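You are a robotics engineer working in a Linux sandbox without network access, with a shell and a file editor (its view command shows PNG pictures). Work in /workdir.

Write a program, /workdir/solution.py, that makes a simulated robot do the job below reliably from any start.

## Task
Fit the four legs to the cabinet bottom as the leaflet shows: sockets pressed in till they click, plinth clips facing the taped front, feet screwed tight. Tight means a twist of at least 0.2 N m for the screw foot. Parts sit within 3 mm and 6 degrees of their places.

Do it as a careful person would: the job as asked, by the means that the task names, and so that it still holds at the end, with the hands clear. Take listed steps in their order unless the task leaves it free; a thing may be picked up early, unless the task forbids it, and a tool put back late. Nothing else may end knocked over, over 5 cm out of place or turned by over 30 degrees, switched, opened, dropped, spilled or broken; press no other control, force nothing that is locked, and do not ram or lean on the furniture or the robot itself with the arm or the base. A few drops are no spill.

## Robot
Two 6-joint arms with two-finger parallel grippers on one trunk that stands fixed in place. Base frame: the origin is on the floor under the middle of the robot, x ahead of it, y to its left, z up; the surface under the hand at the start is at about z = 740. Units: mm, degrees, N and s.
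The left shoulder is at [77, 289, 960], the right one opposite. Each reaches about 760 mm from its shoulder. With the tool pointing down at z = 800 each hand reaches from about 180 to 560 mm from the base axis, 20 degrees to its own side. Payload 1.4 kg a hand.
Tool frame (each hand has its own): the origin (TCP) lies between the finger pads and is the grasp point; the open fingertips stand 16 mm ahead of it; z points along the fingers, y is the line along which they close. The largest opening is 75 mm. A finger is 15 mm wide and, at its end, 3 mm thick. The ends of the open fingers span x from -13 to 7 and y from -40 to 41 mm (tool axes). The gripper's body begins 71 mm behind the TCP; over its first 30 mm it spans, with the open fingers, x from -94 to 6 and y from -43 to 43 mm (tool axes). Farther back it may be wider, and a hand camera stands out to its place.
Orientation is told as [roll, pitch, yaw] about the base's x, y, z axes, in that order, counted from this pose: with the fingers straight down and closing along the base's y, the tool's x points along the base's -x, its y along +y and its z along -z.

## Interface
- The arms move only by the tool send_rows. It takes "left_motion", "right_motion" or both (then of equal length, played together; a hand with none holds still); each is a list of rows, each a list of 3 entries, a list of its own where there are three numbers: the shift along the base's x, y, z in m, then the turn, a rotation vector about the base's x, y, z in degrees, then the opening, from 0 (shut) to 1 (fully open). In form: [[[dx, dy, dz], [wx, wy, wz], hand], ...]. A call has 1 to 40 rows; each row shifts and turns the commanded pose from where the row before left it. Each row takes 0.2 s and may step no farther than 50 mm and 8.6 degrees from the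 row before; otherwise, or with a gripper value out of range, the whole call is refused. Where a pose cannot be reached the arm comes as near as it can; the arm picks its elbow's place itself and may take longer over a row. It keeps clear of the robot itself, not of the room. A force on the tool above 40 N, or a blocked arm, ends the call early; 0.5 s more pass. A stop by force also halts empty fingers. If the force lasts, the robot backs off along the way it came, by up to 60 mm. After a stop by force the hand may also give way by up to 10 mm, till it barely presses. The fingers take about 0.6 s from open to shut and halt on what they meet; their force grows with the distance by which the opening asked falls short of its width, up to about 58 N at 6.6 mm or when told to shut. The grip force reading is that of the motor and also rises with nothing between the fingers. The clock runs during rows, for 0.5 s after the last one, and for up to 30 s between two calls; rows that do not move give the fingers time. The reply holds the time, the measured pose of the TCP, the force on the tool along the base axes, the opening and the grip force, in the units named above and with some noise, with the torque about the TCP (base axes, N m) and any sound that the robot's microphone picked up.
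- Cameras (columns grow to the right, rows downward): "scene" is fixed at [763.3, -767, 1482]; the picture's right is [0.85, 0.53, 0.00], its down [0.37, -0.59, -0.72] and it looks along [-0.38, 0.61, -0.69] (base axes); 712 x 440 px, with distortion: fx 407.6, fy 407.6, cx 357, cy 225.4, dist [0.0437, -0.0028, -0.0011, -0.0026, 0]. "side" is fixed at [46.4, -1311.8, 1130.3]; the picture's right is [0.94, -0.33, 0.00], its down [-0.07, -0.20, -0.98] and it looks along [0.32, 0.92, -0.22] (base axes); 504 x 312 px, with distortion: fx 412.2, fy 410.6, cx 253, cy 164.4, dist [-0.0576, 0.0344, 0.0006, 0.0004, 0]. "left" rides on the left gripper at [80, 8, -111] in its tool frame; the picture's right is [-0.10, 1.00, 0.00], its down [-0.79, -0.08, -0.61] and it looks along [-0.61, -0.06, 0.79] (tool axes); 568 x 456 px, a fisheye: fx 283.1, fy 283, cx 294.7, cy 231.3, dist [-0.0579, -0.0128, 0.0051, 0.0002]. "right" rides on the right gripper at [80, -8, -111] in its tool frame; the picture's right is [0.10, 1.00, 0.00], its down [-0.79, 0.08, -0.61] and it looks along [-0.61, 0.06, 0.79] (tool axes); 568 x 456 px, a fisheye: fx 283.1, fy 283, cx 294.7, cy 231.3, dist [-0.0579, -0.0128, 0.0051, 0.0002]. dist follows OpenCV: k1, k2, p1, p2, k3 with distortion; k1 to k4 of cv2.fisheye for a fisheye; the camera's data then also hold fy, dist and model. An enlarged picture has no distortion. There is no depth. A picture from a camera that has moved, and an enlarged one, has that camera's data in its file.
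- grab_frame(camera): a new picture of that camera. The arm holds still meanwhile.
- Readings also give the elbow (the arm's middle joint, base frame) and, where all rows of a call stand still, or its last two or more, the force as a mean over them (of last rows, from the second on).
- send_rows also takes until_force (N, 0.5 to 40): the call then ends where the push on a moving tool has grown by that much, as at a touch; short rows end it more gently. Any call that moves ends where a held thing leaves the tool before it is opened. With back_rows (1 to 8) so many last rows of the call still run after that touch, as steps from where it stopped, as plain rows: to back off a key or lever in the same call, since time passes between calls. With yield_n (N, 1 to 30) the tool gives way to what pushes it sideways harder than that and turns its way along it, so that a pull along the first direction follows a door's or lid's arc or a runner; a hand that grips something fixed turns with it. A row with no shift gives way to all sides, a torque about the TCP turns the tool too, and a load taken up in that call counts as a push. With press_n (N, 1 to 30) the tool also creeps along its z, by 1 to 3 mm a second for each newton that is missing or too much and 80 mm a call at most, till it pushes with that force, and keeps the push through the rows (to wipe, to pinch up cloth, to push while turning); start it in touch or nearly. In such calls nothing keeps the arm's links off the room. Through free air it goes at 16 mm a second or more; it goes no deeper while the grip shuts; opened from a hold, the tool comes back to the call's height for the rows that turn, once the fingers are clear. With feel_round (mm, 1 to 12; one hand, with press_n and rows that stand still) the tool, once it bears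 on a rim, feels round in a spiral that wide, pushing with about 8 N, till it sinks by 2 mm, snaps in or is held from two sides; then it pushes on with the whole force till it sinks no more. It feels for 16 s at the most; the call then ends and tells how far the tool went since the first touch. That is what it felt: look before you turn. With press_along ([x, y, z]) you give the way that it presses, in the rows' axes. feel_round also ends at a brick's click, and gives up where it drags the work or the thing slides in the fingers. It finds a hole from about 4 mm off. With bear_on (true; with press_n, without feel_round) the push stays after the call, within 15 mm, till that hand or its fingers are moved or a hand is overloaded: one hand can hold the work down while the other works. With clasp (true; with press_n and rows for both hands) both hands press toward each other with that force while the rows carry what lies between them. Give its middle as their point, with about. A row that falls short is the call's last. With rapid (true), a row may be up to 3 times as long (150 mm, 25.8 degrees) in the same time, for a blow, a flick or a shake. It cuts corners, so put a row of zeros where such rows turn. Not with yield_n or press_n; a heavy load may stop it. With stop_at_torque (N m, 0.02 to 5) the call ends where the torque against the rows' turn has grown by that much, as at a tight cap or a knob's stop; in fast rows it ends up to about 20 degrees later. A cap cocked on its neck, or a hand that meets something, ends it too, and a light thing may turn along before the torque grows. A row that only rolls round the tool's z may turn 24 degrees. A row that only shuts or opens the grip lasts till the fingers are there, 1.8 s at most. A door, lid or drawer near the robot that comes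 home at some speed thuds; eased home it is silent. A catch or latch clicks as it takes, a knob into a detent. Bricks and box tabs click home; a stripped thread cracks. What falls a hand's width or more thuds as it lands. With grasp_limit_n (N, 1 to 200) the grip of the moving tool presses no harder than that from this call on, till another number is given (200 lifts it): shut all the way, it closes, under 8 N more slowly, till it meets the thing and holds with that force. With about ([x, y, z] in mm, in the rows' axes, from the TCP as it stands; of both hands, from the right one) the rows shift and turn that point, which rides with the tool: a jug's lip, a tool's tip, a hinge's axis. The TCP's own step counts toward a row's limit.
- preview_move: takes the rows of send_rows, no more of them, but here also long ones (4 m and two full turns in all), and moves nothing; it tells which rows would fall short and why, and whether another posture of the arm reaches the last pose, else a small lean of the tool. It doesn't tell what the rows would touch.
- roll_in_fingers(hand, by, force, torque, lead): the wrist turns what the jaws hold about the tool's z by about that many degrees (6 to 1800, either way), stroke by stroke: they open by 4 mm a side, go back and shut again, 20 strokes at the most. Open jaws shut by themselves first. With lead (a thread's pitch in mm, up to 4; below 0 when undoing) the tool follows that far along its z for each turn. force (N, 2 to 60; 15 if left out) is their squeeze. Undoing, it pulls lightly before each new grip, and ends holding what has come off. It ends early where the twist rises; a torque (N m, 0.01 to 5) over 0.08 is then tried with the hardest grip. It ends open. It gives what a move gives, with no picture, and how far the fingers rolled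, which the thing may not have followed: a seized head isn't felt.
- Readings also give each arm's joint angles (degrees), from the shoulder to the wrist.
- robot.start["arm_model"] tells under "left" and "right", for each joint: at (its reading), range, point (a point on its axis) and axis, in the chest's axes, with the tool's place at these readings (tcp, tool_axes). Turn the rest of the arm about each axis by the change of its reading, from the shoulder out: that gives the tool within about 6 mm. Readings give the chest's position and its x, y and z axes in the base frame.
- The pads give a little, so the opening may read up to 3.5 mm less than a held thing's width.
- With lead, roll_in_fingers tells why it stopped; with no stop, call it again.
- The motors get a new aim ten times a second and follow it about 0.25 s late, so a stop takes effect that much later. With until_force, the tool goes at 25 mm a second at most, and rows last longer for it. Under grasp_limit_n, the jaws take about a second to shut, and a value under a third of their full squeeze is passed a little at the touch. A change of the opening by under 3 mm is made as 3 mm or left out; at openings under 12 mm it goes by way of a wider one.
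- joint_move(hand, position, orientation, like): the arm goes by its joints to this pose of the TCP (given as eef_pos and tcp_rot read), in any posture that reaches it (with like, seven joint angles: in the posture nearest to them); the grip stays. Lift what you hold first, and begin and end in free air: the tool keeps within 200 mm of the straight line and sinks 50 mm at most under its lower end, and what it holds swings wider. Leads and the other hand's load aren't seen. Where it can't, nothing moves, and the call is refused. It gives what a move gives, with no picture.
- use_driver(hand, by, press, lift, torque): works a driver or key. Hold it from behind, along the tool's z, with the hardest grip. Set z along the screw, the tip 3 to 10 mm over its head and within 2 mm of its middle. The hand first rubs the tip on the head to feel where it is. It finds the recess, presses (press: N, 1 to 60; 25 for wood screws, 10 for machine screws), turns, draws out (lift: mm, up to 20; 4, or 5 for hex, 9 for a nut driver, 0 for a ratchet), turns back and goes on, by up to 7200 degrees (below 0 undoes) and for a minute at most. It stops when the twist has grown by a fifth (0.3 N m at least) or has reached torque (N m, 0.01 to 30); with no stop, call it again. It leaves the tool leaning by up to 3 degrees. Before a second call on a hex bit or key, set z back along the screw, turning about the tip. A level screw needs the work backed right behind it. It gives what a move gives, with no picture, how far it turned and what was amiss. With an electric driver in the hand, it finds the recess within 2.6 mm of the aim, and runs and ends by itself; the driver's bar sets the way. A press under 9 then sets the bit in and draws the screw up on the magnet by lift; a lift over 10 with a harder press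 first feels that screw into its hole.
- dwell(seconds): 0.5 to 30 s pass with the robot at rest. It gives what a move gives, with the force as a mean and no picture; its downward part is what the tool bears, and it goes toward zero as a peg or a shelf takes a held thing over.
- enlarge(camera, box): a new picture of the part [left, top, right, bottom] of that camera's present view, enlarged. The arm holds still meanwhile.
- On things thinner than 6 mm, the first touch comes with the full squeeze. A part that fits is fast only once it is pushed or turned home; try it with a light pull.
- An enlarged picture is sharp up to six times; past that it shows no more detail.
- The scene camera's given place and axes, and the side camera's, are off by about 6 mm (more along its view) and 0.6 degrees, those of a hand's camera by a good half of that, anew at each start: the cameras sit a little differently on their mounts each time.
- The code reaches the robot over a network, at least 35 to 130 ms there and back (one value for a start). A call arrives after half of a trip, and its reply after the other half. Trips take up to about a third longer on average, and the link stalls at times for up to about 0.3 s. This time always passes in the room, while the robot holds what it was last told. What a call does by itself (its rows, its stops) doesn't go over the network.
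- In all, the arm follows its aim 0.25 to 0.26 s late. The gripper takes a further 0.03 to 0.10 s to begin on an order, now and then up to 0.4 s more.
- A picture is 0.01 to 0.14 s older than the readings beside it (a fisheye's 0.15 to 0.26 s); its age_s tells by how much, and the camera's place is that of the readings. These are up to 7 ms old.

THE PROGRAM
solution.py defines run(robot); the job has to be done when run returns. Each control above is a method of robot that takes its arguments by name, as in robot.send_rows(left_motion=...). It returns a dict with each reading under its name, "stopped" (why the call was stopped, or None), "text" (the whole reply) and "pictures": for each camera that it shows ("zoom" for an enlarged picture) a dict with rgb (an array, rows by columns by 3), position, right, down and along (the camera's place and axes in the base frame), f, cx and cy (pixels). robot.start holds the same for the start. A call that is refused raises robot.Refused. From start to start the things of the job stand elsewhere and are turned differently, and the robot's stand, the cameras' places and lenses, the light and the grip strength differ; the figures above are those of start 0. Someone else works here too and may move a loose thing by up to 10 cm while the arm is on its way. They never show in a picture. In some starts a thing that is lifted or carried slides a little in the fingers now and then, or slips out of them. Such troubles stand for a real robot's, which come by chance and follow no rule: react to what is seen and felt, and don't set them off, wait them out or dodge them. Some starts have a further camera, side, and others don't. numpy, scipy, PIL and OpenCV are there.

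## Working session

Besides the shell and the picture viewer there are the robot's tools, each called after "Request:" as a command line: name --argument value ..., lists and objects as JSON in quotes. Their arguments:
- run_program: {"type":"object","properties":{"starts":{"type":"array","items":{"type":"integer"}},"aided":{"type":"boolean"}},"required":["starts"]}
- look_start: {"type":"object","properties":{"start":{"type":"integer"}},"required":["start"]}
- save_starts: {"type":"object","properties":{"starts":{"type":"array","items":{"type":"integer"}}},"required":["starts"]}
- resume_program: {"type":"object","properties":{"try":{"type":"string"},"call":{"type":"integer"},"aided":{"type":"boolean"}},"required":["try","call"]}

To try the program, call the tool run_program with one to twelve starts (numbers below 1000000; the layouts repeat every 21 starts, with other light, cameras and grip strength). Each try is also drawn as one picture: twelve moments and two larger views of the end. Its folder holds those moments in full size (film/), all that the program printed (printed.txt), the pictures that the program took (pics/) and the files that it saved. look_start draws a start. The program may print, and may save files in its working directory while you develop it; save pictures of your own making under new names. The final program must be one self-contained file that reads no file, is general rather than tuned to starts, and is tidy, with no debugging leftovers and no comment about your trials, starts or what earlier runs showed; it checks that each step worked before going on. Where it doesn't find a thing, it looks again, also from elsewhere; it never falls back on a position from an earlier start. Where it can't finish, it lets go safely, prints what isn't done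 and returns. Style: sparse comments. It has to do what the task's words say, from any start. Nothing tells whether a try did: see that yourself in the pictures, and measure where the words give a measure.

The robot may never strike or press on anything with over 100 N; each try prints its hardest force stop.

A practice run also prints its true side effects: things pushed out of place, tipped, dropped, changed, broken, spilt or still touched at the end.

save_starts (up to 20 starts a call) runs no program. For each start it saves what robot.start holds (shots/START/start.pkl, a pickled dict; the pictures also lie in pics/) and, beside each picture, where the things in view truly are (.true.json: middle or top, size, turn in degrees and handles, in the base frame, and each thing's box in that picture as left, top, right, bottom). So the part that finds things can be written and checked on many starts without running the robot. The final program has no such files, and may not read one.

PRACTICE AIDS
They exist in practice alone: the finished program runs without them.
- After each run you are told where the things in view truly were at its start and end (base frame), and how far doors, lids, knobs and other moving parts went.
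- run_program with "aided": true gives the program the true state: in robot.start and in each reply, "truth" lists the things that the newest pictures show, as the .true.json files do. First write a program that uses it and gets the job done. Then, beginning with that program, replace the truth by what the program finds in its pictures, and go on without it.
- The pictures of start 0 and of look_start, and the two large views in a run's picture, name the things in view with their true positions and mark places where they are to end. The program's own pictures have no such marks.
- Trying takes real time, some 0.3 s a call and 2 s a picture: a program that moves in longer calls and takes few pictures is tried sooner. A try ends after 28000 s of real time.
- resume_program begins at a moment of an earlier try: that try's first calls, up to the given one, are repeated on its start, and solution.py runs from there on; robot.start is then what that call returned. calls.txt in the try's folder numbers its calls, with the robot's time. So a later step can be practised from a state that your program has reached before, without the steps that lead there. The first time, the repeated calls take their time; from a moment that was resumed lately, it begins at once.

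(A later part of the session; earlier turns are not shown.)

```bash
cd /workdir && sed -n 1,360p src/g_job.py
```

```text
# ---------------------------------------------------------------- getting about and looking

# x, y toward the arm's own side, z, heading and tilt of the tool, for a panel at x = 480, y = 0
SIDE_VIEWS = [(430, 190, 930, 55, 15), (330, 320, 940, 0, 0), (420, 470, 930, -50, 15), (470, 400, 920, -15, 15),
              (480, 240, 920, 15, 15)]
MIDDLE_VIEWS = [(420, 190, 950, -55, 15), (320, 60, 950, -20, 0), (480, 90, 945, -30, 15)]
TALLEST = BOARD_Z + 100


class Scout:
    """Moves the arms through free air, and keeps what is known of the bench up to date."""

    def __init__(self, robot):
        self.link = Link(robot)
        self.arms = [Arm(self.link, name) for name in HANDS]
        self.bench = Bench()
        self.parked = set()
        self.leaflet_finder = None
        self.random = np.random.default_rng(0)

    def headroom(self, arm):
        """A function that tells how high the hand and its load are over everything, for a pose of the tool."""
        points = hand_points(max(arm.opening, arm.width()))
        if arm.load:
            points = np.r_[points, apply(arm.held(), arm.load.shape.corners[::3])]
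        relief = Relief(self.bench, self.bench.parts(), 15, floor=PANEL_Z + 10 if arm.load else TALLEST)
        return lambda M: relief.clearance(apply(M, points))

    def travel(self, arm, M, wait=2):
        """Goes straight up, across and straight down to M, with the other arm out of the way."""
        for other in self.arms:
            if other is not arm:
                self.park(other)
        self.parked.discard(arm)
        self.route(arm, M).send(wait)

    def park(self, arm):
        if arm not in self.parked:
            self.route(arm, tool_pose((270, arm.side * 470, 980), arm.side * 35 * DEG, 6 * DEG)).send()
            self.parked.add(arm)

    def route(self, arm, M):
        step = offset(arm.pose_at(arm.aim), M)
        if norm(step[:2]) < 8 and norm(step[3:]) < 8 * DEG:
            return arm.glide(M, 20)
        headroom = self.headroom(arm)

        def climb(q):
            start, path = arm.pose_at(q), [q]
            while headroom(arm.pose_at(path[-1])) < 14 and len(path) < 12:
                path.append(arm.joints_for(arm.within_reach(raised(start, 16 * len(path))))[0])
            return path

        up, down = climb(arm.aim), climb(arm.joints_for(arm.within_reach(M))[0])
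        share = 0.5 - 0.5 * np.cos(np.linspace(0, np.pi, 25))[:, None]
        arch = 2 * np.sqrt(share * (1 - share)) * np.eye(6)[1]
        paths = [up[-1] + share * (down[-1] - up[-1]) - arch * lift * DEG for lift in (0, 3, 6, 10, 16, 24)]
        across = max(paths, key=lambda path: min(12, *(headroom(arm.pose_at(q)) for q in path)))
        for path in (up, across, down[::-1]):
            if len(path) > 1:
                arm.sweep(path[1:])
        return arm

    def view_from(self, arm, M):
        """A whole picture from M, or from as near to it as is safe."""
        headroom = self.headroom(arm)
        for _ in range(30):
            if arm.joints_for(M)[1] > 5 and headroom(M) > 14:
                break
            M = frame(10 * unit((380, arm.side * 280, 980) - M[:3, 3])) @ M
        self.travel(arm, M, 3)
        return arm.look()

    def viewpoints(self, part):
        """(arm, pose of the tool) for close looks at a part: the best first, and each from another side."""
        marks, others, options = apply(part.pose, part.shape.points[::8]), self.bench.parts(part), []
        for arm in self.arms:
            probe, headroom = self.link.whole[arm.name], self.headroom(arm)
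            probe.riders = arm.riders()
            for heading, tilt, back in itertools.product(np.arange(0, 360, 20) * DEG, (0, 20, 40), (0, 50, 100)):
                M = tool_pose(apply(level(*part.pose[:2, 3], 915, heading), -back * EX), heading, tilt * DEG)
                probe.pose = M @ arm.camera
                if arm.joints_for(M)[1] > 8 and headroom(M) > 14:
                    seen = probe.project(marks)[1] & ~probe.hidden(marks, others)
                    options.append((seen.mean() ** 2 / norm(probe.pose[:3, 3] - part.middle()), arm, M))
        chosen = []
        for _, arm, M in sorted(options, key=lambda option: -option[0]):
            if all(norm(apply(M, EYE) - apply(other, EYE)) > 120 for _, other in chosen):
                chosen.append((arm, M))
        return chosen

    def overview(self, arm, scatter=0):
        x, y = self.bench.panel.pose[:2, 3] if self.bench.panel else (440, 0)
        p = np.array([max(x, 400), y + arm.side * 90, 990]) + self.random.uniform(-scatter, scatter, 3) * (1, 1, 0.3)
        return self.view_from(arm, tool_pose(p, -arm.side * 30 * DEG, 15 * DEG))

    def calibrate(self, arm, scatter):
        """Learns the arm's errors by looking at the panel from many postures."""
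        bench = self.bench
        arm.forget()
        view = self.overview(arm, scatter)
        view.balance(white_gain(view.raw[view.raw[..., 2] >= np.percentile(view.raw[..., 2], 92)]))
        pose = find_panel(view)
        if bench.panel is None:
            bench.panel = Body(PANEL, pose)
            self.leaflet_finder = LeafletFinder(bench.panel)
            bench.leaflet = self.leaflet_finder.nearest_pose()
        arm.find_fingers([view])
        view.pose = bench.panel.pose @ inv(pose) @ view.pose
        share, information = sight_panel(view, bench.panel, rough=True)
        if share < 0.7:
            raise Trouble('the panel does not show')
        top = apply(bench.panel.pose, np.stack(np.broadcast_arrays(np.arange(-80, 81, 20), np.c_[-100:101:20], 0), -1))
        uv, seen = view.project(top)
        seen[seen] = ~view.hidden(top[seen], ())
        arm.gain = white_gain(view.colours(uv, view.raw)[seen])
        arm.calibrate(view, information)
        first, headroom = [view], self.headroom(arm)
        for q in panel_poses(arm, bench.panel, 11, lambda M: headroom(M) > 10):
            self.travel(arm, arm.pose_at(q), 3)
            view = arm.look()
            if len(first) < 4:
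                first.append(view)
                if len(first) == 4:
                    arm.find_fingers(first)
            share, information = sight_panel(view, bench.panel)
            if share > 0.78:
                arm.calibrate(view, information)
                self.leaflet_finder.add(view)
        if len(arm.sights) < 8 or arm.misfit() > 1.5:
            raise Trouble('the views of the panel disagree')
        arm.find_stretch()

    def prepare(self):
        for attempt in range(4):
            self.bench = Bench()
            try:
                for arm in self.arms:
                    self.calibrate(arm, 25 * attempt)
                    self.survey(arm.side)
                self.bench.leaflet = self.leaflet_finder.pose()
                if not self.follow_panel(self.arms[0]):
                    return
                print('The panel was moved during the calibration.')
            except Trouble as trouble:
                print(f'Calibration: {trouble}.')
        raise Trouble('the arms could not be calibrated')

    def follow_panel(self, arm):
        """Looks where the panel is, and moves what is on it along; tells whether it has gone far."""
        bench = self.bench
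        for attempt, viewer in enumerate([arm, *self.arms, *self.arms]):
            view = self.overview(viewer, 20 * attempt)
            for rough in (False, True):
                seen = Body(PANEL, find_panel(view, bench.panel.pose[:2, 3], 140) if rough else bench.panel.pose)
                fit([view], [seen], {seen: slack(12, 1, 0.2, 5)}, (), 25 if rough else 12, 2.5)
                pose = level(*seen.pose[:2, 3], PANEL_Z, yaw_of(seen.pose))
                on_it = [Body(part.shape, pose @ inv(bench.panel.pose) @ part.pose) for part in bench.on_panel()]
                fit([view], [seen], {seen: slack(5, 1, 0.2, 2)}, on_it, 4)
                if rate([view], seen, on_it)[0] > 0.65:
                    return bench.move_panel(level(*seen.pose[:2, 3], PANEL_Z, yaw_of(seen.pose))) > 5
        raise Trouble('the panel does not show')

    def survey(self, side, scatter=0):
        """Looks for loose parts on the left (1), in the middle (0) or on the right (-1)."""
        bench, views = self.bench, []
        x0, y0 = bench.panel.pose[:2, 3]
        for arm in self.arms:
            for x, y, z, heading, tilt in SIDE_VIEWS if side == arm.side else () if side else MIDDLE_VIEWS:
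                dx, dy, turned = self.random.uniform(-scatter, scatter, 3)
                arm.opening = FULL_OPENING
                place = (x + 0.7 * (x0 - 480) + dx, y0 + arm.side * y + dy, z)
                views.append(self.view_from(arm, tool_pose(place, (arm.side * heading + turned / 3) * DEG, tilt * DEG)))
                self.leaflet_finder.add(views[-1])
        near, far = sorted((y0 + side * 120, side * 640) if side else (y0 - 240, y0 + 240))
        for part in [part for part in bench.loose if near + 40 < part.middle()[1] < far - 40]:
            share = best_fit(nearest_views(views, part.middle()), part.kind, [part.pose], bench.bodies(part), 4)[0]
            if share < 0.45:
                bench.loose.remove(part)
        wanted = {kind: bench.missing(kind) for kind in KINDS}
        bench.loose += find_parts(views, (180, near), (800, far), wanted, bench.parts(), [bench.panel])

    def search(self, kind, pose):
        """Surveys the table, from this pose outward, till no part of the kind is missing."""
        sides = sorted((0, 1, -1), key=lambda side: abs(pose[1, 3] - self.bench.panel.pose[1, 3] - 380 * side))
        for scatter, side in itertools.product((15, 50, 80), sides):
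            self.survey(side, scatter)
            if not self.bench.missing(kind):
                return

    def sight_loose(self, arm, part):
        """Corrects a loose part's pose from close by."""
        view, others = arm.look(part.corners(), 25), self.bench.bodies(part)
        trials = []
        for pose in look_alikes(part.kind, part.pose):
            trial = Part(part.kind, pose)
            fit([view], [trial], {trial: slack(6, 2, 3, 10)}, others, 8)
            trials.append((*rate([view], trial, others), trial.pose))
        share, _, part.pose = max(trials, key=lambda trial: trial[1])
        if share < 0.45:
            self.bench.loose.remove(part)
            raise Lost('it is not where it was', part.pose)

    def recognise(self, arm, part, leg, within=6):
        """Looks at a part on its leg and corrects its pose; tells whether it shows there, or clearly within so many mm."""
        kind, others, trials = part.kind, self.bench.bodies(part), []
        view = arm.look(part.corners(), 30)
        for spin in (0, -12, 12) if kind is CLIP else (0,):
            seen = Part(kind, part.pose @ turn(EZ, spin * DEG))
            fit([view], [seen], {seen: slack(2, 4, 1.5, 4)}, others, 7)
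            trials.append((*rate([view], seen, others), seen))
        share, _, seen = max(trials, key=lambda trial: trial[1])
        if share < (0.65 if kind is FOOT else 0.55):
            share, seen = best_fit([view], kind, [seen.pose] + self.bench.mishaps(part, leg), others, 10)
        if share < 0.45 or norm(seen.pose[:2, 3] - part.pose[:2, 3]) > (within if share > 0.65 else 6):
            return False
        part.pose = seen.pose
        return True

    @staticmethod
    def sight_load(arm, view):
        """Corrects the load's pose in the hand; tells whether it has slid."""
        load, tool, before = arm.load, inv(arm.camera), arm.held()
        down, spin = -view.pose[2, :3], turn(EZ, 20 * DEG)
        poses = [load.pose, frame(7 * down) @ load.pose]
        poses += [tool @ turn(EY, angle * DEG) @ before for angle in (-12, 12)]
        if load.kind is TUBE:
            poses += [load.pose @ spin, load.pose @ inv(spin)]
        lever, trials = load.pose[:3, 3] - tool[:3, 3], []
        modes = [np.r_[axis * spread, 0, 0, 0] for axis, spread in zip(tool[:3, :3].T, (2, 0.7, 2))]
        modes += [np.r_[np.cross(axis, lever), axis] * spread * DEG for axis, spread in zip(tool[:3, :3].T, (1, 4, 1))]
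        modes.append(np.r_[0, 0, 0, load.pose[:3, 2]] * (0 if load.kind is SOCKET else 4 * DEG))
        for load.pose in poses:
            fit([view], [load], {load: np.linalg.inv(np.transpose(modes) @ modes)}, reach=4)
            shift, lean = np.linalg.norm((arm.held() - before)[:3, [3, 2]], axis=0)
            trials.append((rate([view], load)[1] * (1 + 0.35 * np.exp(-(shift / 4) ** 2 - (lean / (3 * DEG)) ** 2)), load.pose))
        load.pose = max(trials, key=lambda trial: trial[0])[1]
        change = offset(before, arm.held())
        return norm(change[:3]) > 5 or norm(change[3:]) > 7 * DEG

    def sight_seat(self, arm, leg, seat):
        """Looks at the load and at what takes it; returns the seat as this arm finds it, or None."""
        bench, kind = self.bench, arm.load.kind
        if kind is SOCKET:
            known, prior, view = bench.panel, slack(3, 1, 0.2, 0.7), arm.look()
        else:
            known = bench.fitted[SOCKET if kind is TUBE else TUBE, leg]
            prior = slack(3, 1, 0.3 if kind is TUBE else 1.0, 1.5)
            view = arm.look(np.r_[known.corners(), apply(arm.pose() @ arm.held(), arm.load.shape.corners)])
        if self.sight_load(arm, view):
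            raise Trouble('it lies differently in the fingers')
        seen, others = Body(known.shape, known.pose), bench.parts(known)
        fit([view], [seen], {seen: prior}, others, 6)
        change = seen.pose @ inv(known.pose)
        entry = seat[:3, 3] + EZ * ENTRY[kind]
        shift = apply(change, entry) - entry
        if rate([view], seen, others)[0] > 0.35 and norm(shift) < 7:
            return nudge(seat, np.r_[shift, 0, 0, yaw_of(change) if kind in (SOCKET, TUBE) else 0])
        return None


# ---------------------------------------------------------------- the job

LOOK_HEIGHT = 20.0
# Heights over the seat: the one to go for, and the one that shows that the part has gone in so far.
STAGES = {SOCKET: [(3, 7.2)], TUBE: [(11, 18)], CLIP: [(60, 67), (42, 49)], FOOT: [(10, 17)]}
PITCH = 4.0 / (2 * np.pi)
THREAD_LENGTH = 16.0
TIGHT_TWIST = 0.5


class Job(Scout):
    def __init__(self, robot):
        super().__init__(robot)
        self.origin = None
        self.failed = []
        self.stalls = self.presses = 0

    def legs(self, kind):
        """The legs that take this kind, the far ones first."""
        return sorted(LEGS[:kind.count], key=lambda leg: -apply(self.bench.panel.pose, (*leg, 0))[0])

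    def work(self):
        self.prepare()
        for kind in KINDS:
            if self.bench.missing(kind):
                self.search(kind, self.bench.whereabouts(kind))
            for leg in self.legs(kind):
                self.install(kind, leg)
        self.follow_panel(self.arm)
        for leg in self.legs(CLIP):
            self.square(leg)

    def install(self, kind, leg):
        """Goes on step by step, whatever happens on the way, till the part is seen to be home."""
        self.failed, self.stalls, self.presses, lost, searches = [], 0, 0, None, 0
        for _ in range(60):
            try:
                if self.arm.opening == 0 and not self.arm.load:
                    self.release()
                if lost is not None:
                    searches += 1
                    self.bench.fitted.pop((kind, leg), None)
                    self.search(kind, lost)
                    if self.bench.missing(kind):
                        self.suspect(kind, leg, lost)
                    lost = None
                if self.advance(kind, leg):
                    return
            except (Trouble, np.linalg.LinAlgError) as trouble:
                print(f'{kind.name} at {leg}: {trouble}.')
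                lost = getattr(trouble, 'pose', lost)
                if searches > 5:
                    break
        raise Trouble(f'the {kind.name} at {leg} could not be fitted')

    def suspect(self, kind, leg, pose):
        """A part that was lost close to its leg is taken to be on it; tells whether that is so here."""
        part = Part(kind, pose)
        near = self.bench.miss(part, leg)[0] < 40
        if near:
            self.bench.fitted[kind, leg] = Part(kind, self.bench.seat_of(part, leg))
        return near

    def advance(self, kind, leg):
        """Takes the step that is due; tells whether the part is home."""
        bench, part = self.bench, self.bench.fitted.get((kind, leg))
        if self.arm.load:
            try:
                self.deliver(leg)
            except Lost as slip:
                if not self.suspect(kind, leg, slip.pose):
                    raise
        elif part is None:
            self.fetch(kind, leg)
        elif self.inspect(part, leg):
            return True
        elif kind is FOOT and self.has_entered(part, leg):
            self.tighten(part, leg)
        else:
            bench.loose.append(bench.fitted.pop((kind, leg)))
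        return False

    def reluctance(self, tool):
        """The extra cost of a pose of the tool that is like failed ones."""
        return 4 * sum(norm(M[:3, 3] - tool[:3, 3]) < 25 and norm(M[:3, :3] - tool[:3, :3]) < 0.4 for M in self.failed) ** 2

    def choose(self, parts, leg):
        """The best (part, arm, grasp); loose neighbours are ignored if need be."""
        here = self.arm.pose()

        def extra(arm, tool):
            return self.reluctance(tool) + (min(0.5, norm(here[:3, :3] - tool[:3, :3])) if arm is self.arm else 1)

        for unsteady, crowded in ((False, False), (True, False), (True, True)):
            planner = Planner(self.arms, self.bench, parts[0].kind, [part.pose for part in parts if unsteady])
            ways = [(cost + extra(arm, part.pose @ grasp.pose), part, arm, grasp) for part in parts for cost, arm, grasp
                    in planner.ways(part, leg, self.bench.fitted.values() if crowded else self.bench.parts(part))]
```

```bash
cd /workdir && sed -n 360,690p src/g_job.py
```

```text
                    in planner.ways(part, leg, self.bench.fitted.values() if crowded else self.bench.parts(part))]
            if ways:
                return min(ways, key=lambda way: way[0])[1:]
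        self.bench.loose.remove(parts[0])
        raise Lost('none can be reached', parts[0].pose)

    def hover(self, part, grasp):
        """The tool's pose over a grasp, with the fingertips clear of the part."""
        tips = apply(part.pose, grasp.points[:len(FINGER_POINTS)])[:, 2].min()
        return self.arm.within_reach(raised(part.pose @ grasp.pose, max(HOVER, part.corners()[:, 2].max() + 14 - tips)))

    def fetch(self, kind, leg):
        parts = [part for part in self.bench.loose if part.kind is kind]
        if not parts:
            raise Lost('none is in sight', self.bench.whereabouts(kind))
        part, arm, grasp = self.choose([part for part in self.bench.on_panel() if part in parts] or parts, leg)
        for _ in range(4):
            self.arm, arm.opening = arm, grasp.opening
            self.travel(arm, self.hover(part, grasp))
            self.sight_loose(arm, part)
            part, arm, grasp = self.choose([part], leg)
            step = offset(self.arm.pose(), part.pose @ grasp.pose)
            if arm is self.arm and norm(step[:2]) < 30 and norm(step[3:]) < 20 * DEG:
                break
        self.arm = arm
        self.take(part, grasp)
        self.bench.loose.remove(part)
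        self.origin = arm.pose(), part.corners()[:, 2].min()
        if not (self.has_entered(part, leg) and self.push_home(leg, self.bench.seat_of(part, leg))):
            arm.glide(raised(part.pose @ grasp.pose, 30), 10).send()

    def reach_for(self, part, grasp):
        """Brings the open fingers down beside the part; tells whether they got there."""
        arm, M, above = self.arm, part.pose @ grasp.pose, self.hover(part, grasp)
        arm.grasp, arm.opening = grasp, grasp.opening
        if norm(offset(arm.pose(), above) * (1, 1, 0, 100, 100, 100)) > 6:
            self.travel(arm, above, 1)
        arm.settle(above, within=1.5, tries=2)
        arm.glide(raised(M, 30), 10).glide(raised(M, 10), 10).glide(M, 5).send(free=False)
        if 4 < norm(offset(arm.pose(), M)[:3]) < 12:
            arm.settle(M, within=2.5, tries=2)
        return norm(offset(arm.pose(), M)[:3]) < 6

    def squeeze(self):
        arm = self.arm
        arm.grip(0).send(0, False)
        return -4.5 < arm.width() - arm.grasp.width < 1.5

    def take(self, part, grasp):
        arm = self.arm
        if not (self.reach_for(part, grasp) and self.squeeze()):
            self.failed.append(part.pose @ grasp.pose)
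            self.release()
            raise Trouble('the grasp missed')
        held = inv(grasp.pose)
        held[::2, 3] = (inv(arm.pose()) @ part.pose)[::2, 3]
        arm.load = Part(part.kind, inv(arm.camera) @ held)
        self.link.heard = ''

    def release(self):
        arm = self.arm
        arm.load = None
        arm.relax().queue([], 1).grip(arm.grasp.opening).glide(raised(arm.pose(), HOVER + 5)).send(2)

    def deliver(self, leg):
        arm, kind = self.arm, self.arm.load.kind
        planner = Planner(self.arms, self.bench, kind, [self.origin[0] @ arm.held()])
        goal = planner.destination(arm, arm.grasp.moved(inv(arm.held())), leg)
        if goal is None or self.stalls > 6:
            self.put_back()
            raise Trouble('it has to be taken anew')
        pose, final, steady = goal
        self.travel(arm, arm.carrying(raised(pose, LOOK_HEIGHT + (ENTRY[kind] if final else 5))))
        if final:
            self.insert(leg, pose)
        elif self.sight_load(arm, arm.look(apply(arm.pose() @ arm.held(), arm.load.shape.corners))):
            raise Trouble('it lies differently in the fingers')
        else:
            self.set_down(pose, steady)

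    def set_down(self, pose, steady=True):
        arm, kind = self.arm, self.arm.load.kind
        arm.glide(arm.carrying(raised(pose, 7))).send()
        arm.settle(arm.carrying(raised(pose, 7)), arm.held()[:3, 3], within=2, tries=2)
        arm.glide(arm.carrying(raised(pose, -3)), 3).send(free=False)
        if steady:
            self.bench.loose.append(Part(kind, pose))
        self.release()
        if not steady:
            raise Lost('it was left to settle', pose)

    def put_back(self):
        """Sets the load down where it was taken."""
        arm, (tool, ground) = self.arm, self.origin
        pose = tool @ arm.held()
        pose = raised(pose, ground - apply(pose, arm.load.shape.corners)[:, 2].min())
        self.failed.append(tool)
        self.stalls = 0
        self.travel(arm, arm.carrying(raised(pose, 30)))
        self.set_down(pose)

    def height(self, seat):
        return (self.arm.pose() @ self.arm.held())[2, 3] - seat[2, 3]

    def insert(self, leg, seat):
        """Lines the load up by eye and fits it; each stall shifts the next try a little."""
        arm, kind, stalls = self.arm, self.arm.load.kind, self.stalls
        found = self.sight_seat(arm, leg, seat)
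        if found is None and stalls % 2 == 0:
            self.stalls += not self.follow_panel(arm)
            raise Trouble('the seat does not show where it was')
        aside = 1.2 * np.sqrt(max(0, stalls - 1)) * np.array([np.cos(2.4 * stalls), np.sin(2.4 * stalls)])
        spin = (0, 0, 12, -12, 24, -24, 0)[stalls] * DEG if kind is TUBE else 0
        seat = nudge(seat if found is None else found, np.r_[aside, 0, 0, 0, spin])
        above = arm.carrying(raised(seat, ENTRY[kind] + 4))
        arm.glide(above, 6).send()
        arm.settle(above, arm.held()[:3, 3])
        if not (all(self.sink(seat, goal, limit) for goal, limit in STAGES[kind]) and self.push_home(leg, seat)):
            self.stalls += 1
            arm.relax().glide(arm.carrying(raised(seat, ENTRY[kind] + LOOK_HEIGHT)), 8).send(2)
            raise Trouble('it does not go in')

    def sink(self, seat, goal, limit):
        """Lowers the load toward one height; if it stays over the other, pushes, and then stirs it about."""
        arm = self.arm
        tip, push = arm.held()[:3, 3], 5
        if arm.load.kind is SOCKET:
            # Under a push the arm bends more than its motors tell, the more so the farther it reaches.
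            push, limit = 9, limit + 1 - 3 * (norm((seat[:3, 3] - arm.chain.base)[:2]) / 650) ** 2
        arm.glide(arm.carrying(raised(seat, goal)), 3).send(free=False)
        if self.height(seat) > limit:
            arm.bear((0, 0, -push), tip).send(free=False)
        if self.height(seat) > limit:
            for i in range(30):
                size, angle = 2 + i / 9, i * 36 * DEG
                arm.bear((size * np.cos(angle), size * np.sin(angle), -5), tip, 0.55 * np.sin(angle * 2 / 3), 1)
            arm.bear((0, 0, -push), tip).send(free=False)
        return self.height(seat) <= limit

    def push_home(self, leg, seat):
        """Takes a part that has entered to its seat and lets go; tells whether it had entered."""
        arm, kind = self.arm, self.arm.load.kind
        tip, part = arm.held()[:3, 3], Part(kind, seat)
        part.pose = self.bench.seat_of(part, leg)
        if kind is SOCKET:
            clicked = self.press_in()
            if not clicked and self.height(seat) > 8:
                return False
            # One that was home already can't click again.
            self.presses += 1
            part.home = clicked or self.presses > 2
            self.failed.append(arm.pose())
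        elif kind is FOOT:
            start = arm.pose() @ arm.held()
            part.pose = raised(part.pose, self.height(seat))
            self.wind([arm.carrying(start @ turn(EZ, -FIRST_TWIST * i / 7)) for i in range(1, 8)], tip, 4).send(free=False)
        else:
            arm.glide(arm.carrying(raised(seat, -2)), 6).send(free=False)
            arm.bear((0, 0, -8 if kind is TUBE else -4), tip).send(free=False)
            part.home = self.height(seat) < 2.5
        self.bench.fitted[kind, leg] = part
        arm.grasp = arm.grasp.moved(inv(arm.held()))
        self.release()
        return True

    def press_in(self):
        """Presses a socket harder and harder, easing off in between; tells whether it has clicked home."""
        arm, tip = self.arm, self.arm.held()[:3, 3]
        for push in (22, 28, 33):
            arm.bear((0, 0, -push), tip, rows=4).queue([], 3).bear((0, 0, -3), tip).send(2, False)
            if 'snap' in self.link.heard or 'click' in self.link.heard:
                return True
        return False

    def wind(self, poses, point, push, twist=0.0):
        """Queues these poses of the tool, with a downward push and a clockwise twist at this point of it."""
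        arm = self.arm
        path = [arm.chain.solve(arm.reading_for(M))[0] for M in poses]
        return arm.follow(path, (0, 0, -push), point, -twist)

    def sight_fitted(self, part, leg):
        """Corrects the pose of a part that should be on its leg, looking from elsewhere if need be."""
        if not self.recognise(self.arm, part, leg):
            self.follow_panel(self.arm)
            for arm, M in self.viewpoints(part)[:3]:
                self.travel(arm, M, 3)
                if self.recognise(arm, part, leg, 25):
                    return
            raise Lost('it is not on its leg', part.pose)

    def has_entered(self, part, leg):
        return (self.bench.miss(part, leg) < (7, STAGES[part.kind][-1][1] + 2, 9, 15)).all()

    def inspect(self, part, leg):
        """Tells whether a part is seen to be home, as it was felt to be."""
        self.sight_fitted(part, leg)
        limits = (6, 5 if part.kind is FOOT else 3.5, 4.5, 3.5 if part.kind is CLIP else 30)
        part.home &= (abs(self.bench.miss(part, leg)) < limits).all()
        if part.home:
            part.pose = self.bench.seat_of(part, leg)
        return part.home

    def tighten(self, part, leg):
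        """Screws a foot down stroke by stroke, slowly near the end, till it is tight."""
        seat = self.bench.seat_of(part, leg)
        self.arm, grasp, first, last = Planner(self.arms, self.bench, FOOT).stroke(seat, self.arm)
        arm, tip = self.arm, inv(grasp.pose)[:3, 3]
        arm.grasp, arm.opening = grasp, grasp.opening
        part.pose = frame(part.pose[:3, 3], seat[:3, :3]) @ turn(EZ, first)
        self.travel(arm, self.hover(part, grasp))
        self.sight_fitted(part, leg)
        if not self.has_entered(part, leg):
            return
        x, y, z = part.pose[:3, 3]
        yaw, left = first, min(z - seat[2, 3], THREAD_LENGTH) / PITCH

        def at(angle, to_go):
            return frame((x, y, seat[2, 3] + PITCH * max(0, to_go)), seat[:3, :3]) @ turn(EZ, angle) @ grasp.pose

        def turned(meant):
            return meant / 2 + wrap(yaw - meant / 2 - yaw_of(inv(seat) @ arm.pose() @ inv(grasp.pose)))

        part.pose = at(yaw, left) @ inv(grasp.pose)
        there, creeping = self.reach_for(part, grasp), 0
        for _ in range(120):
            if not there or arm.opening and not self.squeeze() or left < -3 * np.pi:
                self.release()
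                raise Trouble('the foot does not turn with the fingers')
            yaw -= turned(0)
            if creeping:
                axis = arm.pose() @ frame(tip)
                self.wind([nudge(axis, np.r_[np.zeros(5), -0.5 * DEG]) @ frame(-tip)], tip, 3, TIGHT_TWIST).send(2, False)
                gone = turned(0)
                part.home = gone < 0.4 * DEG and arm.twist() > 0.7 * TIGHT_TWIST
                creeping = creeping - 1 if arm.twist() < 0.4 * TIGHT_TWIST else 3
            else:
                near = left < 210 * DEG
                span, pace = (yaw - last, 3 * DEG) if near else (min(yaw - last, left - 190 * DEG), 8 * DEG)
                self.wind([at(yaw - step, left - step) for step in np.r_[pace / 2:span:pace, span]], tip, 3)
                creeping = 3 * arm.send(free=False, stop_at_torque=0.15 if near else 0.3)
                gone = turned(span)
            yaw, left = yaw - gone, left - gone
            part.pose = at(yaw, left) @ inv(grasp.pose)
            if part.home:
                break
            if yaw < last + 2 * DEG:
                back = np.linspace(yaw, first, int((first - yaw) / (8.2 * DEG)) + 2)[1:]
                arm.relax().grip(grasp.width + 12)
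                self.wind([at(angle, left) for angle in back], tip, 0).queue([], 2)
                yaw = first
        self.release()

    def square(self, leg):
        """Screwing a foot on can shake the clip under it round; this makes sure that it faces the front."""
        clip, self.failed = self.bench.fitted[CLIP, leg], []
        for attempt in range(8):
            clip.home = False
            try:
                for self.arm, M in self.viewpoints(clip)[:1]:
                    self.arm.opening = FULL_OPENING
                    self.travel(self.arm, M, 3)
                self.sight_fitted(clip, leg)
                clip.home = self.bench.miss(clip, leg)[3] < (3 if attempt < 3 else 4.5)
                if clip.home:
                    return
                self.push_round(clip, leg)
            except (Trouble, np.linalg.LinAlgError) as trouble:
                print(f'clip at {leg}: {trouble}.')

    def push_round(self, clip, leg):
        """Turns a clip toward the front with the shut fingertips, step by step and by eye."""
        seat = self.bench.seat_of(clip, leg)
        side = np.sign(yaw_of(inv(seat) @ clip.pose))

        def error():
            return side * yaw_of(inv(seat) @ clip.pose)

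        def at(angle):
            return frame((*middle, seat[2, 3]), seat[:3, :3]) @ turn(EZ, side * angle)

        middle = clip.pose[:2, 3]
        clip.pose = at(error())
        options = Planner(self.arms, self.bench, CLIP).pushes(clip, leg, side)
        if not options:
            raise Trouble('no room to turn it')
        _, arm, push, start = min(options, key=lambda option: option[0] + self.reluctance(clip.pose @ option[2].pose))
        self.failed.append(clip.pose @ push.pose)
        self.arm, arm.grasp, arm.opening = arm, push, 0
        self.travel(arm, clip.pose @ start.pose)
        arm.settle(clip.pose @ start.pose, within=1.5, tries=2)
        self.recognise(arm, clip, leg)
        middle, first = clip.pose[:2, 3], error()
        angle = first + PUSH_GAP
        try:
            arm.glide(at(angle) @ push.pose, 4).send(free=False)
            while error() > 1.2 * DEG and angle > -PUSH_GAP:
                angle -= error()
                arm.glide(at(angle) @ push.pose, 2).send(2, False)
                clip.pose = at(min(error(), angle))
                self.recognise(arm, clip, leg)
        finally:
            arm.glide(at(angle + PUSH_GAP) @ push.pose, 4).glide(at(first) @ start.pose, 6)
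            arm.glide(raised(at(first) @ start.pose, 115)).send()

    def clear_away(self):
        if self.arm.load:
            self.put_back()
        elif self.arm.opening == 0:
            self.release()
        for arm in self.arms:
            self.park(arm)

    def report(self):
        done = [key for key, part in self.bench.fitted.items() if part.home]
        undone = [f'{kind.name} at {leg}' for kind in KINDS for leg in LEGS[:kind.count] if (kind, leg) not in done]
        print('Not done: ' + ', '.join(undone) if undone else 'All four legs are fitted.')


def run(robot):
    job = Job(robot)
    for stage in (job.work, job.clear_away):
        try:
            stage()
        except (Trouble, np.linalg.LinAlgError) as trouble:
            print(f'Giving up: {trouble}.')
    job.report()
```

```bash
cd /workdir && cat src/trace.py && cat tools/ed.py && cat /tmp/a1.py && cat /tmp/t4.py && ls runs | tail -30
```

```text
import sys, pickle, time, os, traceback, builtins
np.set_printoptions(precision=1, suppress=True, linewidth=200)
T = dict(calls=0, t=0.0, share=0.0, view=None, job=None, truth={}, log=[], t0=time.time(), n=0, stop=None)
OUT = globals().get('OUT', '.')
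_f = open(OUT + '/dev.txt', 'w')
def say(*a): builtins.print('%4d %4.0f' % (T['calls'], T['t']), *a, file=_f, flush=True)
def print(*a):
    say('>>>', *a)
    if not str(a[0]).split(' ')[1:2] == ['at']: builtins.print(*a)
def show(d): return np.round(np.r_[d[:3], d[3:] / DEG], 1)
def where(M): return '(%.1f %.1f %.1f y%.1f l%.1f)' % (*M[:3, 3], yaw_of(M) / DEG, lean_of(M) / DEG)
def hand(arm, M): return '%s(%.0f %.0f %.0f h%.0f t%.0f r%.0f room%.0f)' % (arm.name[0], *M[:3, 3], np.arctan2(-M[0, 1], M[1, 1]) / DEG, np.arctan2(-M[2, 0], -M[2, 2]) / DEG, np.arcsin(M[2, 1]) / DEG, arm.joints_for(M)[1])
def forces(arm): r = arm.link.reply; return 'F%s T%.2f w%.1f' % (np.array(r[arm.name + '_ft_force']), r[arm.name + '_ft_torque'][2], arm.width())
def snap(tag, bodies, others=(), view=None):
    view = view or T['view']; scale = 1.4 if view.model == 'fisheye' else 1
    im = cv2.resize((255 * (view.raw[:, :, ::-1] / 255.) ** 0.7).astype(np.uint8), None, fx=scale, fy=scale, interpolation=cv2.INTER_CUBIC)
    for b in bodies:
        e = Edges(view, b, [o for o in list(bodies) + list(others) if o not in view.riders], 1)
        for u, o in zip(e.uv, e.outer) if e.count else ():
            x, y = np.rint((u + .5) * scale - .5).astype(int); im[max(y, 0):y + 2, max(x, 0):x + 2] = (0, 255, 0) if o else (255, 0, 255)
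    cv2.putText(im, '%d %s' % (T['calls'], tag), (5, 20), 0, .7, (0, 0, 255), 2)
    cv2.imwrite(OUT + '/s%04d_%s.jpg' % (T['calls'], tag), im, [cv2.IMWRITE_JPEG_QUALITY, 85])
def truly(p):
    near = [t for t in T['truth'] if p.kind.name in t['name']]
    if not near: return ''
    t = min(near, key=lambda t: norm(np.array(t['centre']) - p.middle()))
    return 'TRUE d%s y%s t%s' % (np.array(t['centre']) - p.middle(), t['yaw'], t['tilt'])
def hook(owner, name, before=None, after=None):
    raw = owner.__dict__[name]; static = isinstance(raw, staticmethod); f = raw.__func__ if static else raw
    def g(*a, **k):
        s = before(*a, **k) if before else None; r = None
        try:
            r = f(*a, **k); return r
        finally:
            try:
                if after: after(s, r, *a, **k)
            except Exception: say('TRACE', name, traceback.format_exc(limit=-1))
    setattr(owner, name, staticmethod(g) if static else g)
def _called(s, r, self, name, **k):
    T['calls'] += 1; r = r or {}; T['t'] = r.get('t', T['t'])
    if r.get('truth'): T['truth'] = r['truth'] if isinstance(r['truth'], list) else r['truth'].get('things', [])
    if r.get('stopped') or r.get('heard'): say('   !', r.get('stopped') and r['stopped'][:90], r.get('heard') or '')
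    T['log'].append((T['calls'], name, k, {a: b for a, b in r.items() if a not in ('pictures', 'text')}))
def _calling(self, name, **k):
    if T.get('since') and T['t'] - T['since'] > T.get('patience', 450): T['since'] = None; print('OUT OF PATIENCE'); raise Enough
hook(Link, 'call', _calling, _called)
def _looked(s, r, self, *a):
    if r is None: return
    T['view'] = r
    if T['job'].bench.loose or T['job'].bench.fitted:
        with open(OUT + '/views.pkl', 'ab') as f: pickle.dump(dict(call=T['calls'], arm=self.name, pose=r.pose, gain=self.gain, camera=self.camera, width=self.width(), load=self.load and (self.load.kind.name, self.load.pose), bench=benchdata(T['job'].bench), png=cv2.imencode('.png', r.raw)[1], cam=(r.focal, r.centre, r.model, r.dist)), f)
hook(Arm, 'look', None, _looked)
_rate, _fit = rate, fit
def rate(views, body, others=()):
    r = _rate(views, body, others); T['share'], T['rated'] = r[0], body; return r
def share(b, others=()): return '%.2f' % _rate([T['view']], b, others)[0]
def benchdata(B): return dict(panel=B.panel.pose, leaflet=B.leaflet, loose=[(p.kind.name, p.pose) for p in B.loose], fitted=[(k.name, l, p.pose, p.home) for (k, l), p in B.fitted.items()])
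def keep(job):
    pickle.dump(dict(bench=benchdata(job.bench), start={k: v for k, v in T['start'].items()}, parked=[a.name for a in job.parked], arm=job.arm.name,
        arms={a.name: {k: getattr(a, k) for k in ('errors', 'gain', 'camera', 'sights', 'q', 'aim', 'command', 'heading', 'play', 'opening')} for a in job.arms}), open(OUT + '/state%04d.pkl' % T['calls'], 'wb'))
    pickle.dump(T['log'], open(OUT + '/log.pkl', 'wb'))
class Enough(BaseException): pass
def _install(self, kind, leg):
    say('==', kind.name, leg, 'real %.0f' % (time.time() - T['t0'])); keep(self); T['n'] += 1; T['since'] = T['t']
    if T['stop'] and T['stop'](kind, leg): raise Enough
hook(Job, 'install', _install)
hook(Scout, 'calibrate', None, lambda s, r, self, arm, sc: say('calibrated', arm.name, len(arm.sights), arm.sights and '%.2f' % arm.misfit(), self.bench.panel and where(self.bench.panel.pose)))
hook(Scout, 'survey', None, lambda s, r, self, *a: say('survey', a, ' '.join('%s(%.0f %.0f l%.0f)' % (p.kind.name[0], *p.middle()[:2], lean_of(p.pose) / DEG) for p in self.bench.loose)))
hook(Scout, 'follow_panel', lambda self, arm: self.bench.panel.pose, lambda s, r, self, arm: (say('panel', show(offset(s, self.bench.panel.pose)), '%.2f' % T['share']), snap('panel', self.bench.bodies())))
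hook(Job, 'choose', lambda *a: time.process_time(), lambda s, r, self, *a: r and say(' choose', where(r[0].pose), hand(r[1], r[0].pose @ r[2].pose), 'w%.0f' % r[2].width, 'cpu %.1f' % (time.process_time() - s)))
hook(Scout, 'sight_loose', lambda self, arm, p: p.pose, lambda s, r, self, arm, p: (say(' loose', show(offset(s, p.pose)), share(p, self.bench.bodies(p)), truly(p)), snap('loose', [p], self.bench.bodies(p))))
hook(Job, 'reach_for', None, lambda s, r, self, p, g: say(' reach', r, show(offset(p.pose @ g.pose, self.arm.pose()))))
hook(Job, 'squeeze', None, lambda s, r, self: say(' squeeze', r, forces(self.arm)))
hook(Scout, 'sight_load', lambda arm, v: arm.held(), lambda s, r, arm, v: (say(' load', r, show(offset(s, arm.held())), share(arm.load), truly(Part(arm.load.kind, arm.pose() @ arm.held()))), snap('load', [arm.load])))
hook(Scout, 'sight_seat', None, lambda s, r, self, arm, leg, seat: T['rated'] is not arm.load and (say(' seat', r is not None and show(offset(seat, r)), '%.2f' % T['share'], show(offset(self.bench.panel.pose if arm.load.kind is SOCKET else self.bench.fitted[SOCKET if arm.load.kind is TUBE else TUBE, leg].pose, T['rated'].pose))), snap('load', [arm.load, T['rated']], [b for b in self.bench.parts() if norm(b.pose[:3, 3] - T['rated'].pose[:3, 3]) > 8])))
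hook(Planner, 'destination', lambda *a: time.process_time(), lambda s, r, self, arm, g, leg: say(' dest', r and (r[1], r[2], where(r[0]), hand(arm, r[0] @ g.pose)), 'cpu %.1f' % (time.process_time() - s)))
hook(Planner, 'stroke', None, lambda s, r, self, seat, a: r and say(' stroke', hand(r[0], seat @ turn(EZ, r[2]) @ r[1].pose), 'span %.0f' % ((r[2] - r[3]) / DEG)))
def _rel(job, seat): return show(offset(seat, job.arm.pose() @ job.arm.held()))
hook(Job, 'sink', lambda self, seat, *a: (T['calls'], _rel(self, seat)), lambda s, r, self, seat, *a: say(' sink', r, s[1], '->', self.arm.load and _rel(self, seat), 'calls', T['calls'] - s[0], forces(self.arm)))
hook(Job, 'press_in', None, lambda s, r, self: say(' press', r, self.arm.load and where(inv(self.bench.panel.pose) @ self.arm.pose() @ self.arm.held()), forces(self.arm)))
def _release(self):
    a = self.arm; say(' release', a.load and where(inv(self.bench.panel.pose) @ a.pose() @ a.held()), forces(a))
hook(Job, 'release', _release)
hook(Scout, 'recognise', None, lambda s, r, self, arm, p, leg, *a: (say(' fitted', r, show(offset(self.bench.seat_of(p, leg), p.pose)), share(p, self.bench.bodies(p)), truly(p)), snap('fitted', [p], self.bench.bodies(p))))
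def _square(self, leg):
    say('== square', leg, 'real %.0f' % (time.time() - T['t0'])); keep(self); T['since'] = T['t']
hook(Job, 'square', _square)
hook(Job, 'push_round', None, lambda s, r, self, p, leg: say(' pushed', hand(self.arm, p.pose @ self.arm.grasp.pose), 'cost %.1f' % self.arm.grasp.cost, self.arm.grasp.pose[:3, 3]))
def _tighten(self, *a): T['turning'] = True
hook(Job, 'tighten', _tighten, lambda s, r, self, p, leg: (T.pop('turning'), say(' tight', p.home, '%.1f' % (p.pose[2, 3] - PANEL_Z - 82))))
hook(Arm, 'send', lambda self, *a, **k: (self.pose(), len(self.rows)), lambda s, r, self, *a, **k: T.get('turning') and self.opening == 0 and s[1] != 2 and say('   turn', s[1], show(offset(s[0], self.pose()))[[2, 5]], forces(self)))
def restore(robot, path):
    D = pickle.load(open(path, 'rb')); K = {k.name: k for k in KINDS}; B = D['bench']
    class F: start = D['start']
    job = Job(F); job.link.robot, job.link.reply = robot, robot.start; T['start'] = D['start']; T['calls'] = int(path[-8:-4])
    for a in job.arms:
        for k, v in D['arms'][a.name].items(): k == 'lag' or setattr(a, k, v)
        if len(a.sights): a.find_stretch()
        if a.name in D['parked']: job.parked.add(a)
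        if a.name == D['arm']: job.arm = a
    job.bench.panel, job.bench.leaflet, job.bench.loose = Body(PANEL, B['panel']), B['leaflet'], [Part(K[k], M) for k, M in B['loose']]
    for k, l, M, home in B['fitted']: p = job.bench.fitted[K[k], l] = Part(K[k], M); p.home = home
    job.leaflet_finder = LeafletFinder(job.bench.panel); job.prepare = lambda: None
    done = {key for key, p in job.bench.fitted.items() if p.home}; legs = job.legs; job.legs = lambda kind: [l for l in legs(kind) if (kind, l) not in done or T.get('final')]
    _fp = job.follow_panel
    def fp(arm):
        T['final'] = sys._getframe(1).f_code.co_name == 'work' or T.get('final'); return _fp(arm)
    job.follow_panel = fp
    return job
def traced(robot, state=None, stop=None):
    T['start'] = robot.start; T['stop'] = stop
    job = T['job'] = restore(robot, state) if state else Job(robot)
    for stage in (job.work, job.clear_away):
        try: stage()
        except (Trouble, np.linalg.LinAlgError) as trouble: print(f'Giving up: {trouble}.')
        except Enough: pass
        except Exception: print(traceback.format_exc(limit=-4))
    job.report(); keep(job); say('END real %.0f' % (time.time() - T['t0']))
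def edit(p,*pairs):
    p='/workdir/'+p; s=open(p).read()
    for a,b in pairs:
        assert s.count(a)==1,(s.count(a),a); s=s.replace(a,b)
    open(p,'w').write(s)
def between(p,a,b,new):
    p='/workdir/'+p; s=open(p).read(); i=s.index(a); j=s.index(b,i+1); open(p,'w').write(s[:i]+new+s[j:])
exec(open('/workdir/tools/dev.py').read())
src=open('src/trace.py').read()
exec(src[src.index('def show'):src.index('def forces')]); exec(src[src.index('def restore'):src.index('def traced')]); T={}
class R: pass
def boot(path):
    D=pickle.load(open(path,'rb')); R.start=D['start']; return restore(R,path)
import pickle,sys,numpy as np
s,name,a,b=sys.argv[1],sys.argv[2],int(sys.argv[3]),int(sys.argv[4])
log=pickle.load(open(f'runs/{s}/log.pkl','rb'))
for c,nm,k,r in log:
    if not a<=c<=b or 'truth' not in r or 'left_eef_pos' not in r: continue
    h='left' if 'left_motion' in k else 'right' if 'right_motion' in k else k.get('camera')
    tr=r['truth']; p=np.array(r[h+'_eef_pos'])
    t=min([t for t in tr if name in t['name']],key=lambda t:np.linalg.norm(p-t['centre']))
    print(c,nm,len(k.get(h+'_motion',[])),r['t'],h[0],p,r[h+'_tcp_rot'],'|',t['centre'],t['yaw'],t['tilt'],'F',r[h+'_ft_force'],'w',r[h+'_gripper_width'],r.get('heard') or '', (r.get('stopped') or '')[:50])
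016_start4
016_start7
017_start13
018_start21
018_start24
018_start25
018_start27
018_start28
018_start29
018_start31
018_start34
018_start36
018_start38
018_start39
018_start40
019_start31
020_start31
021_start31
022_start21
022_start22
022_start23
022_start26
022_start29
022_start30
022_start31
022_start32
022_start33
022_start35
022_start37
022_start40
```

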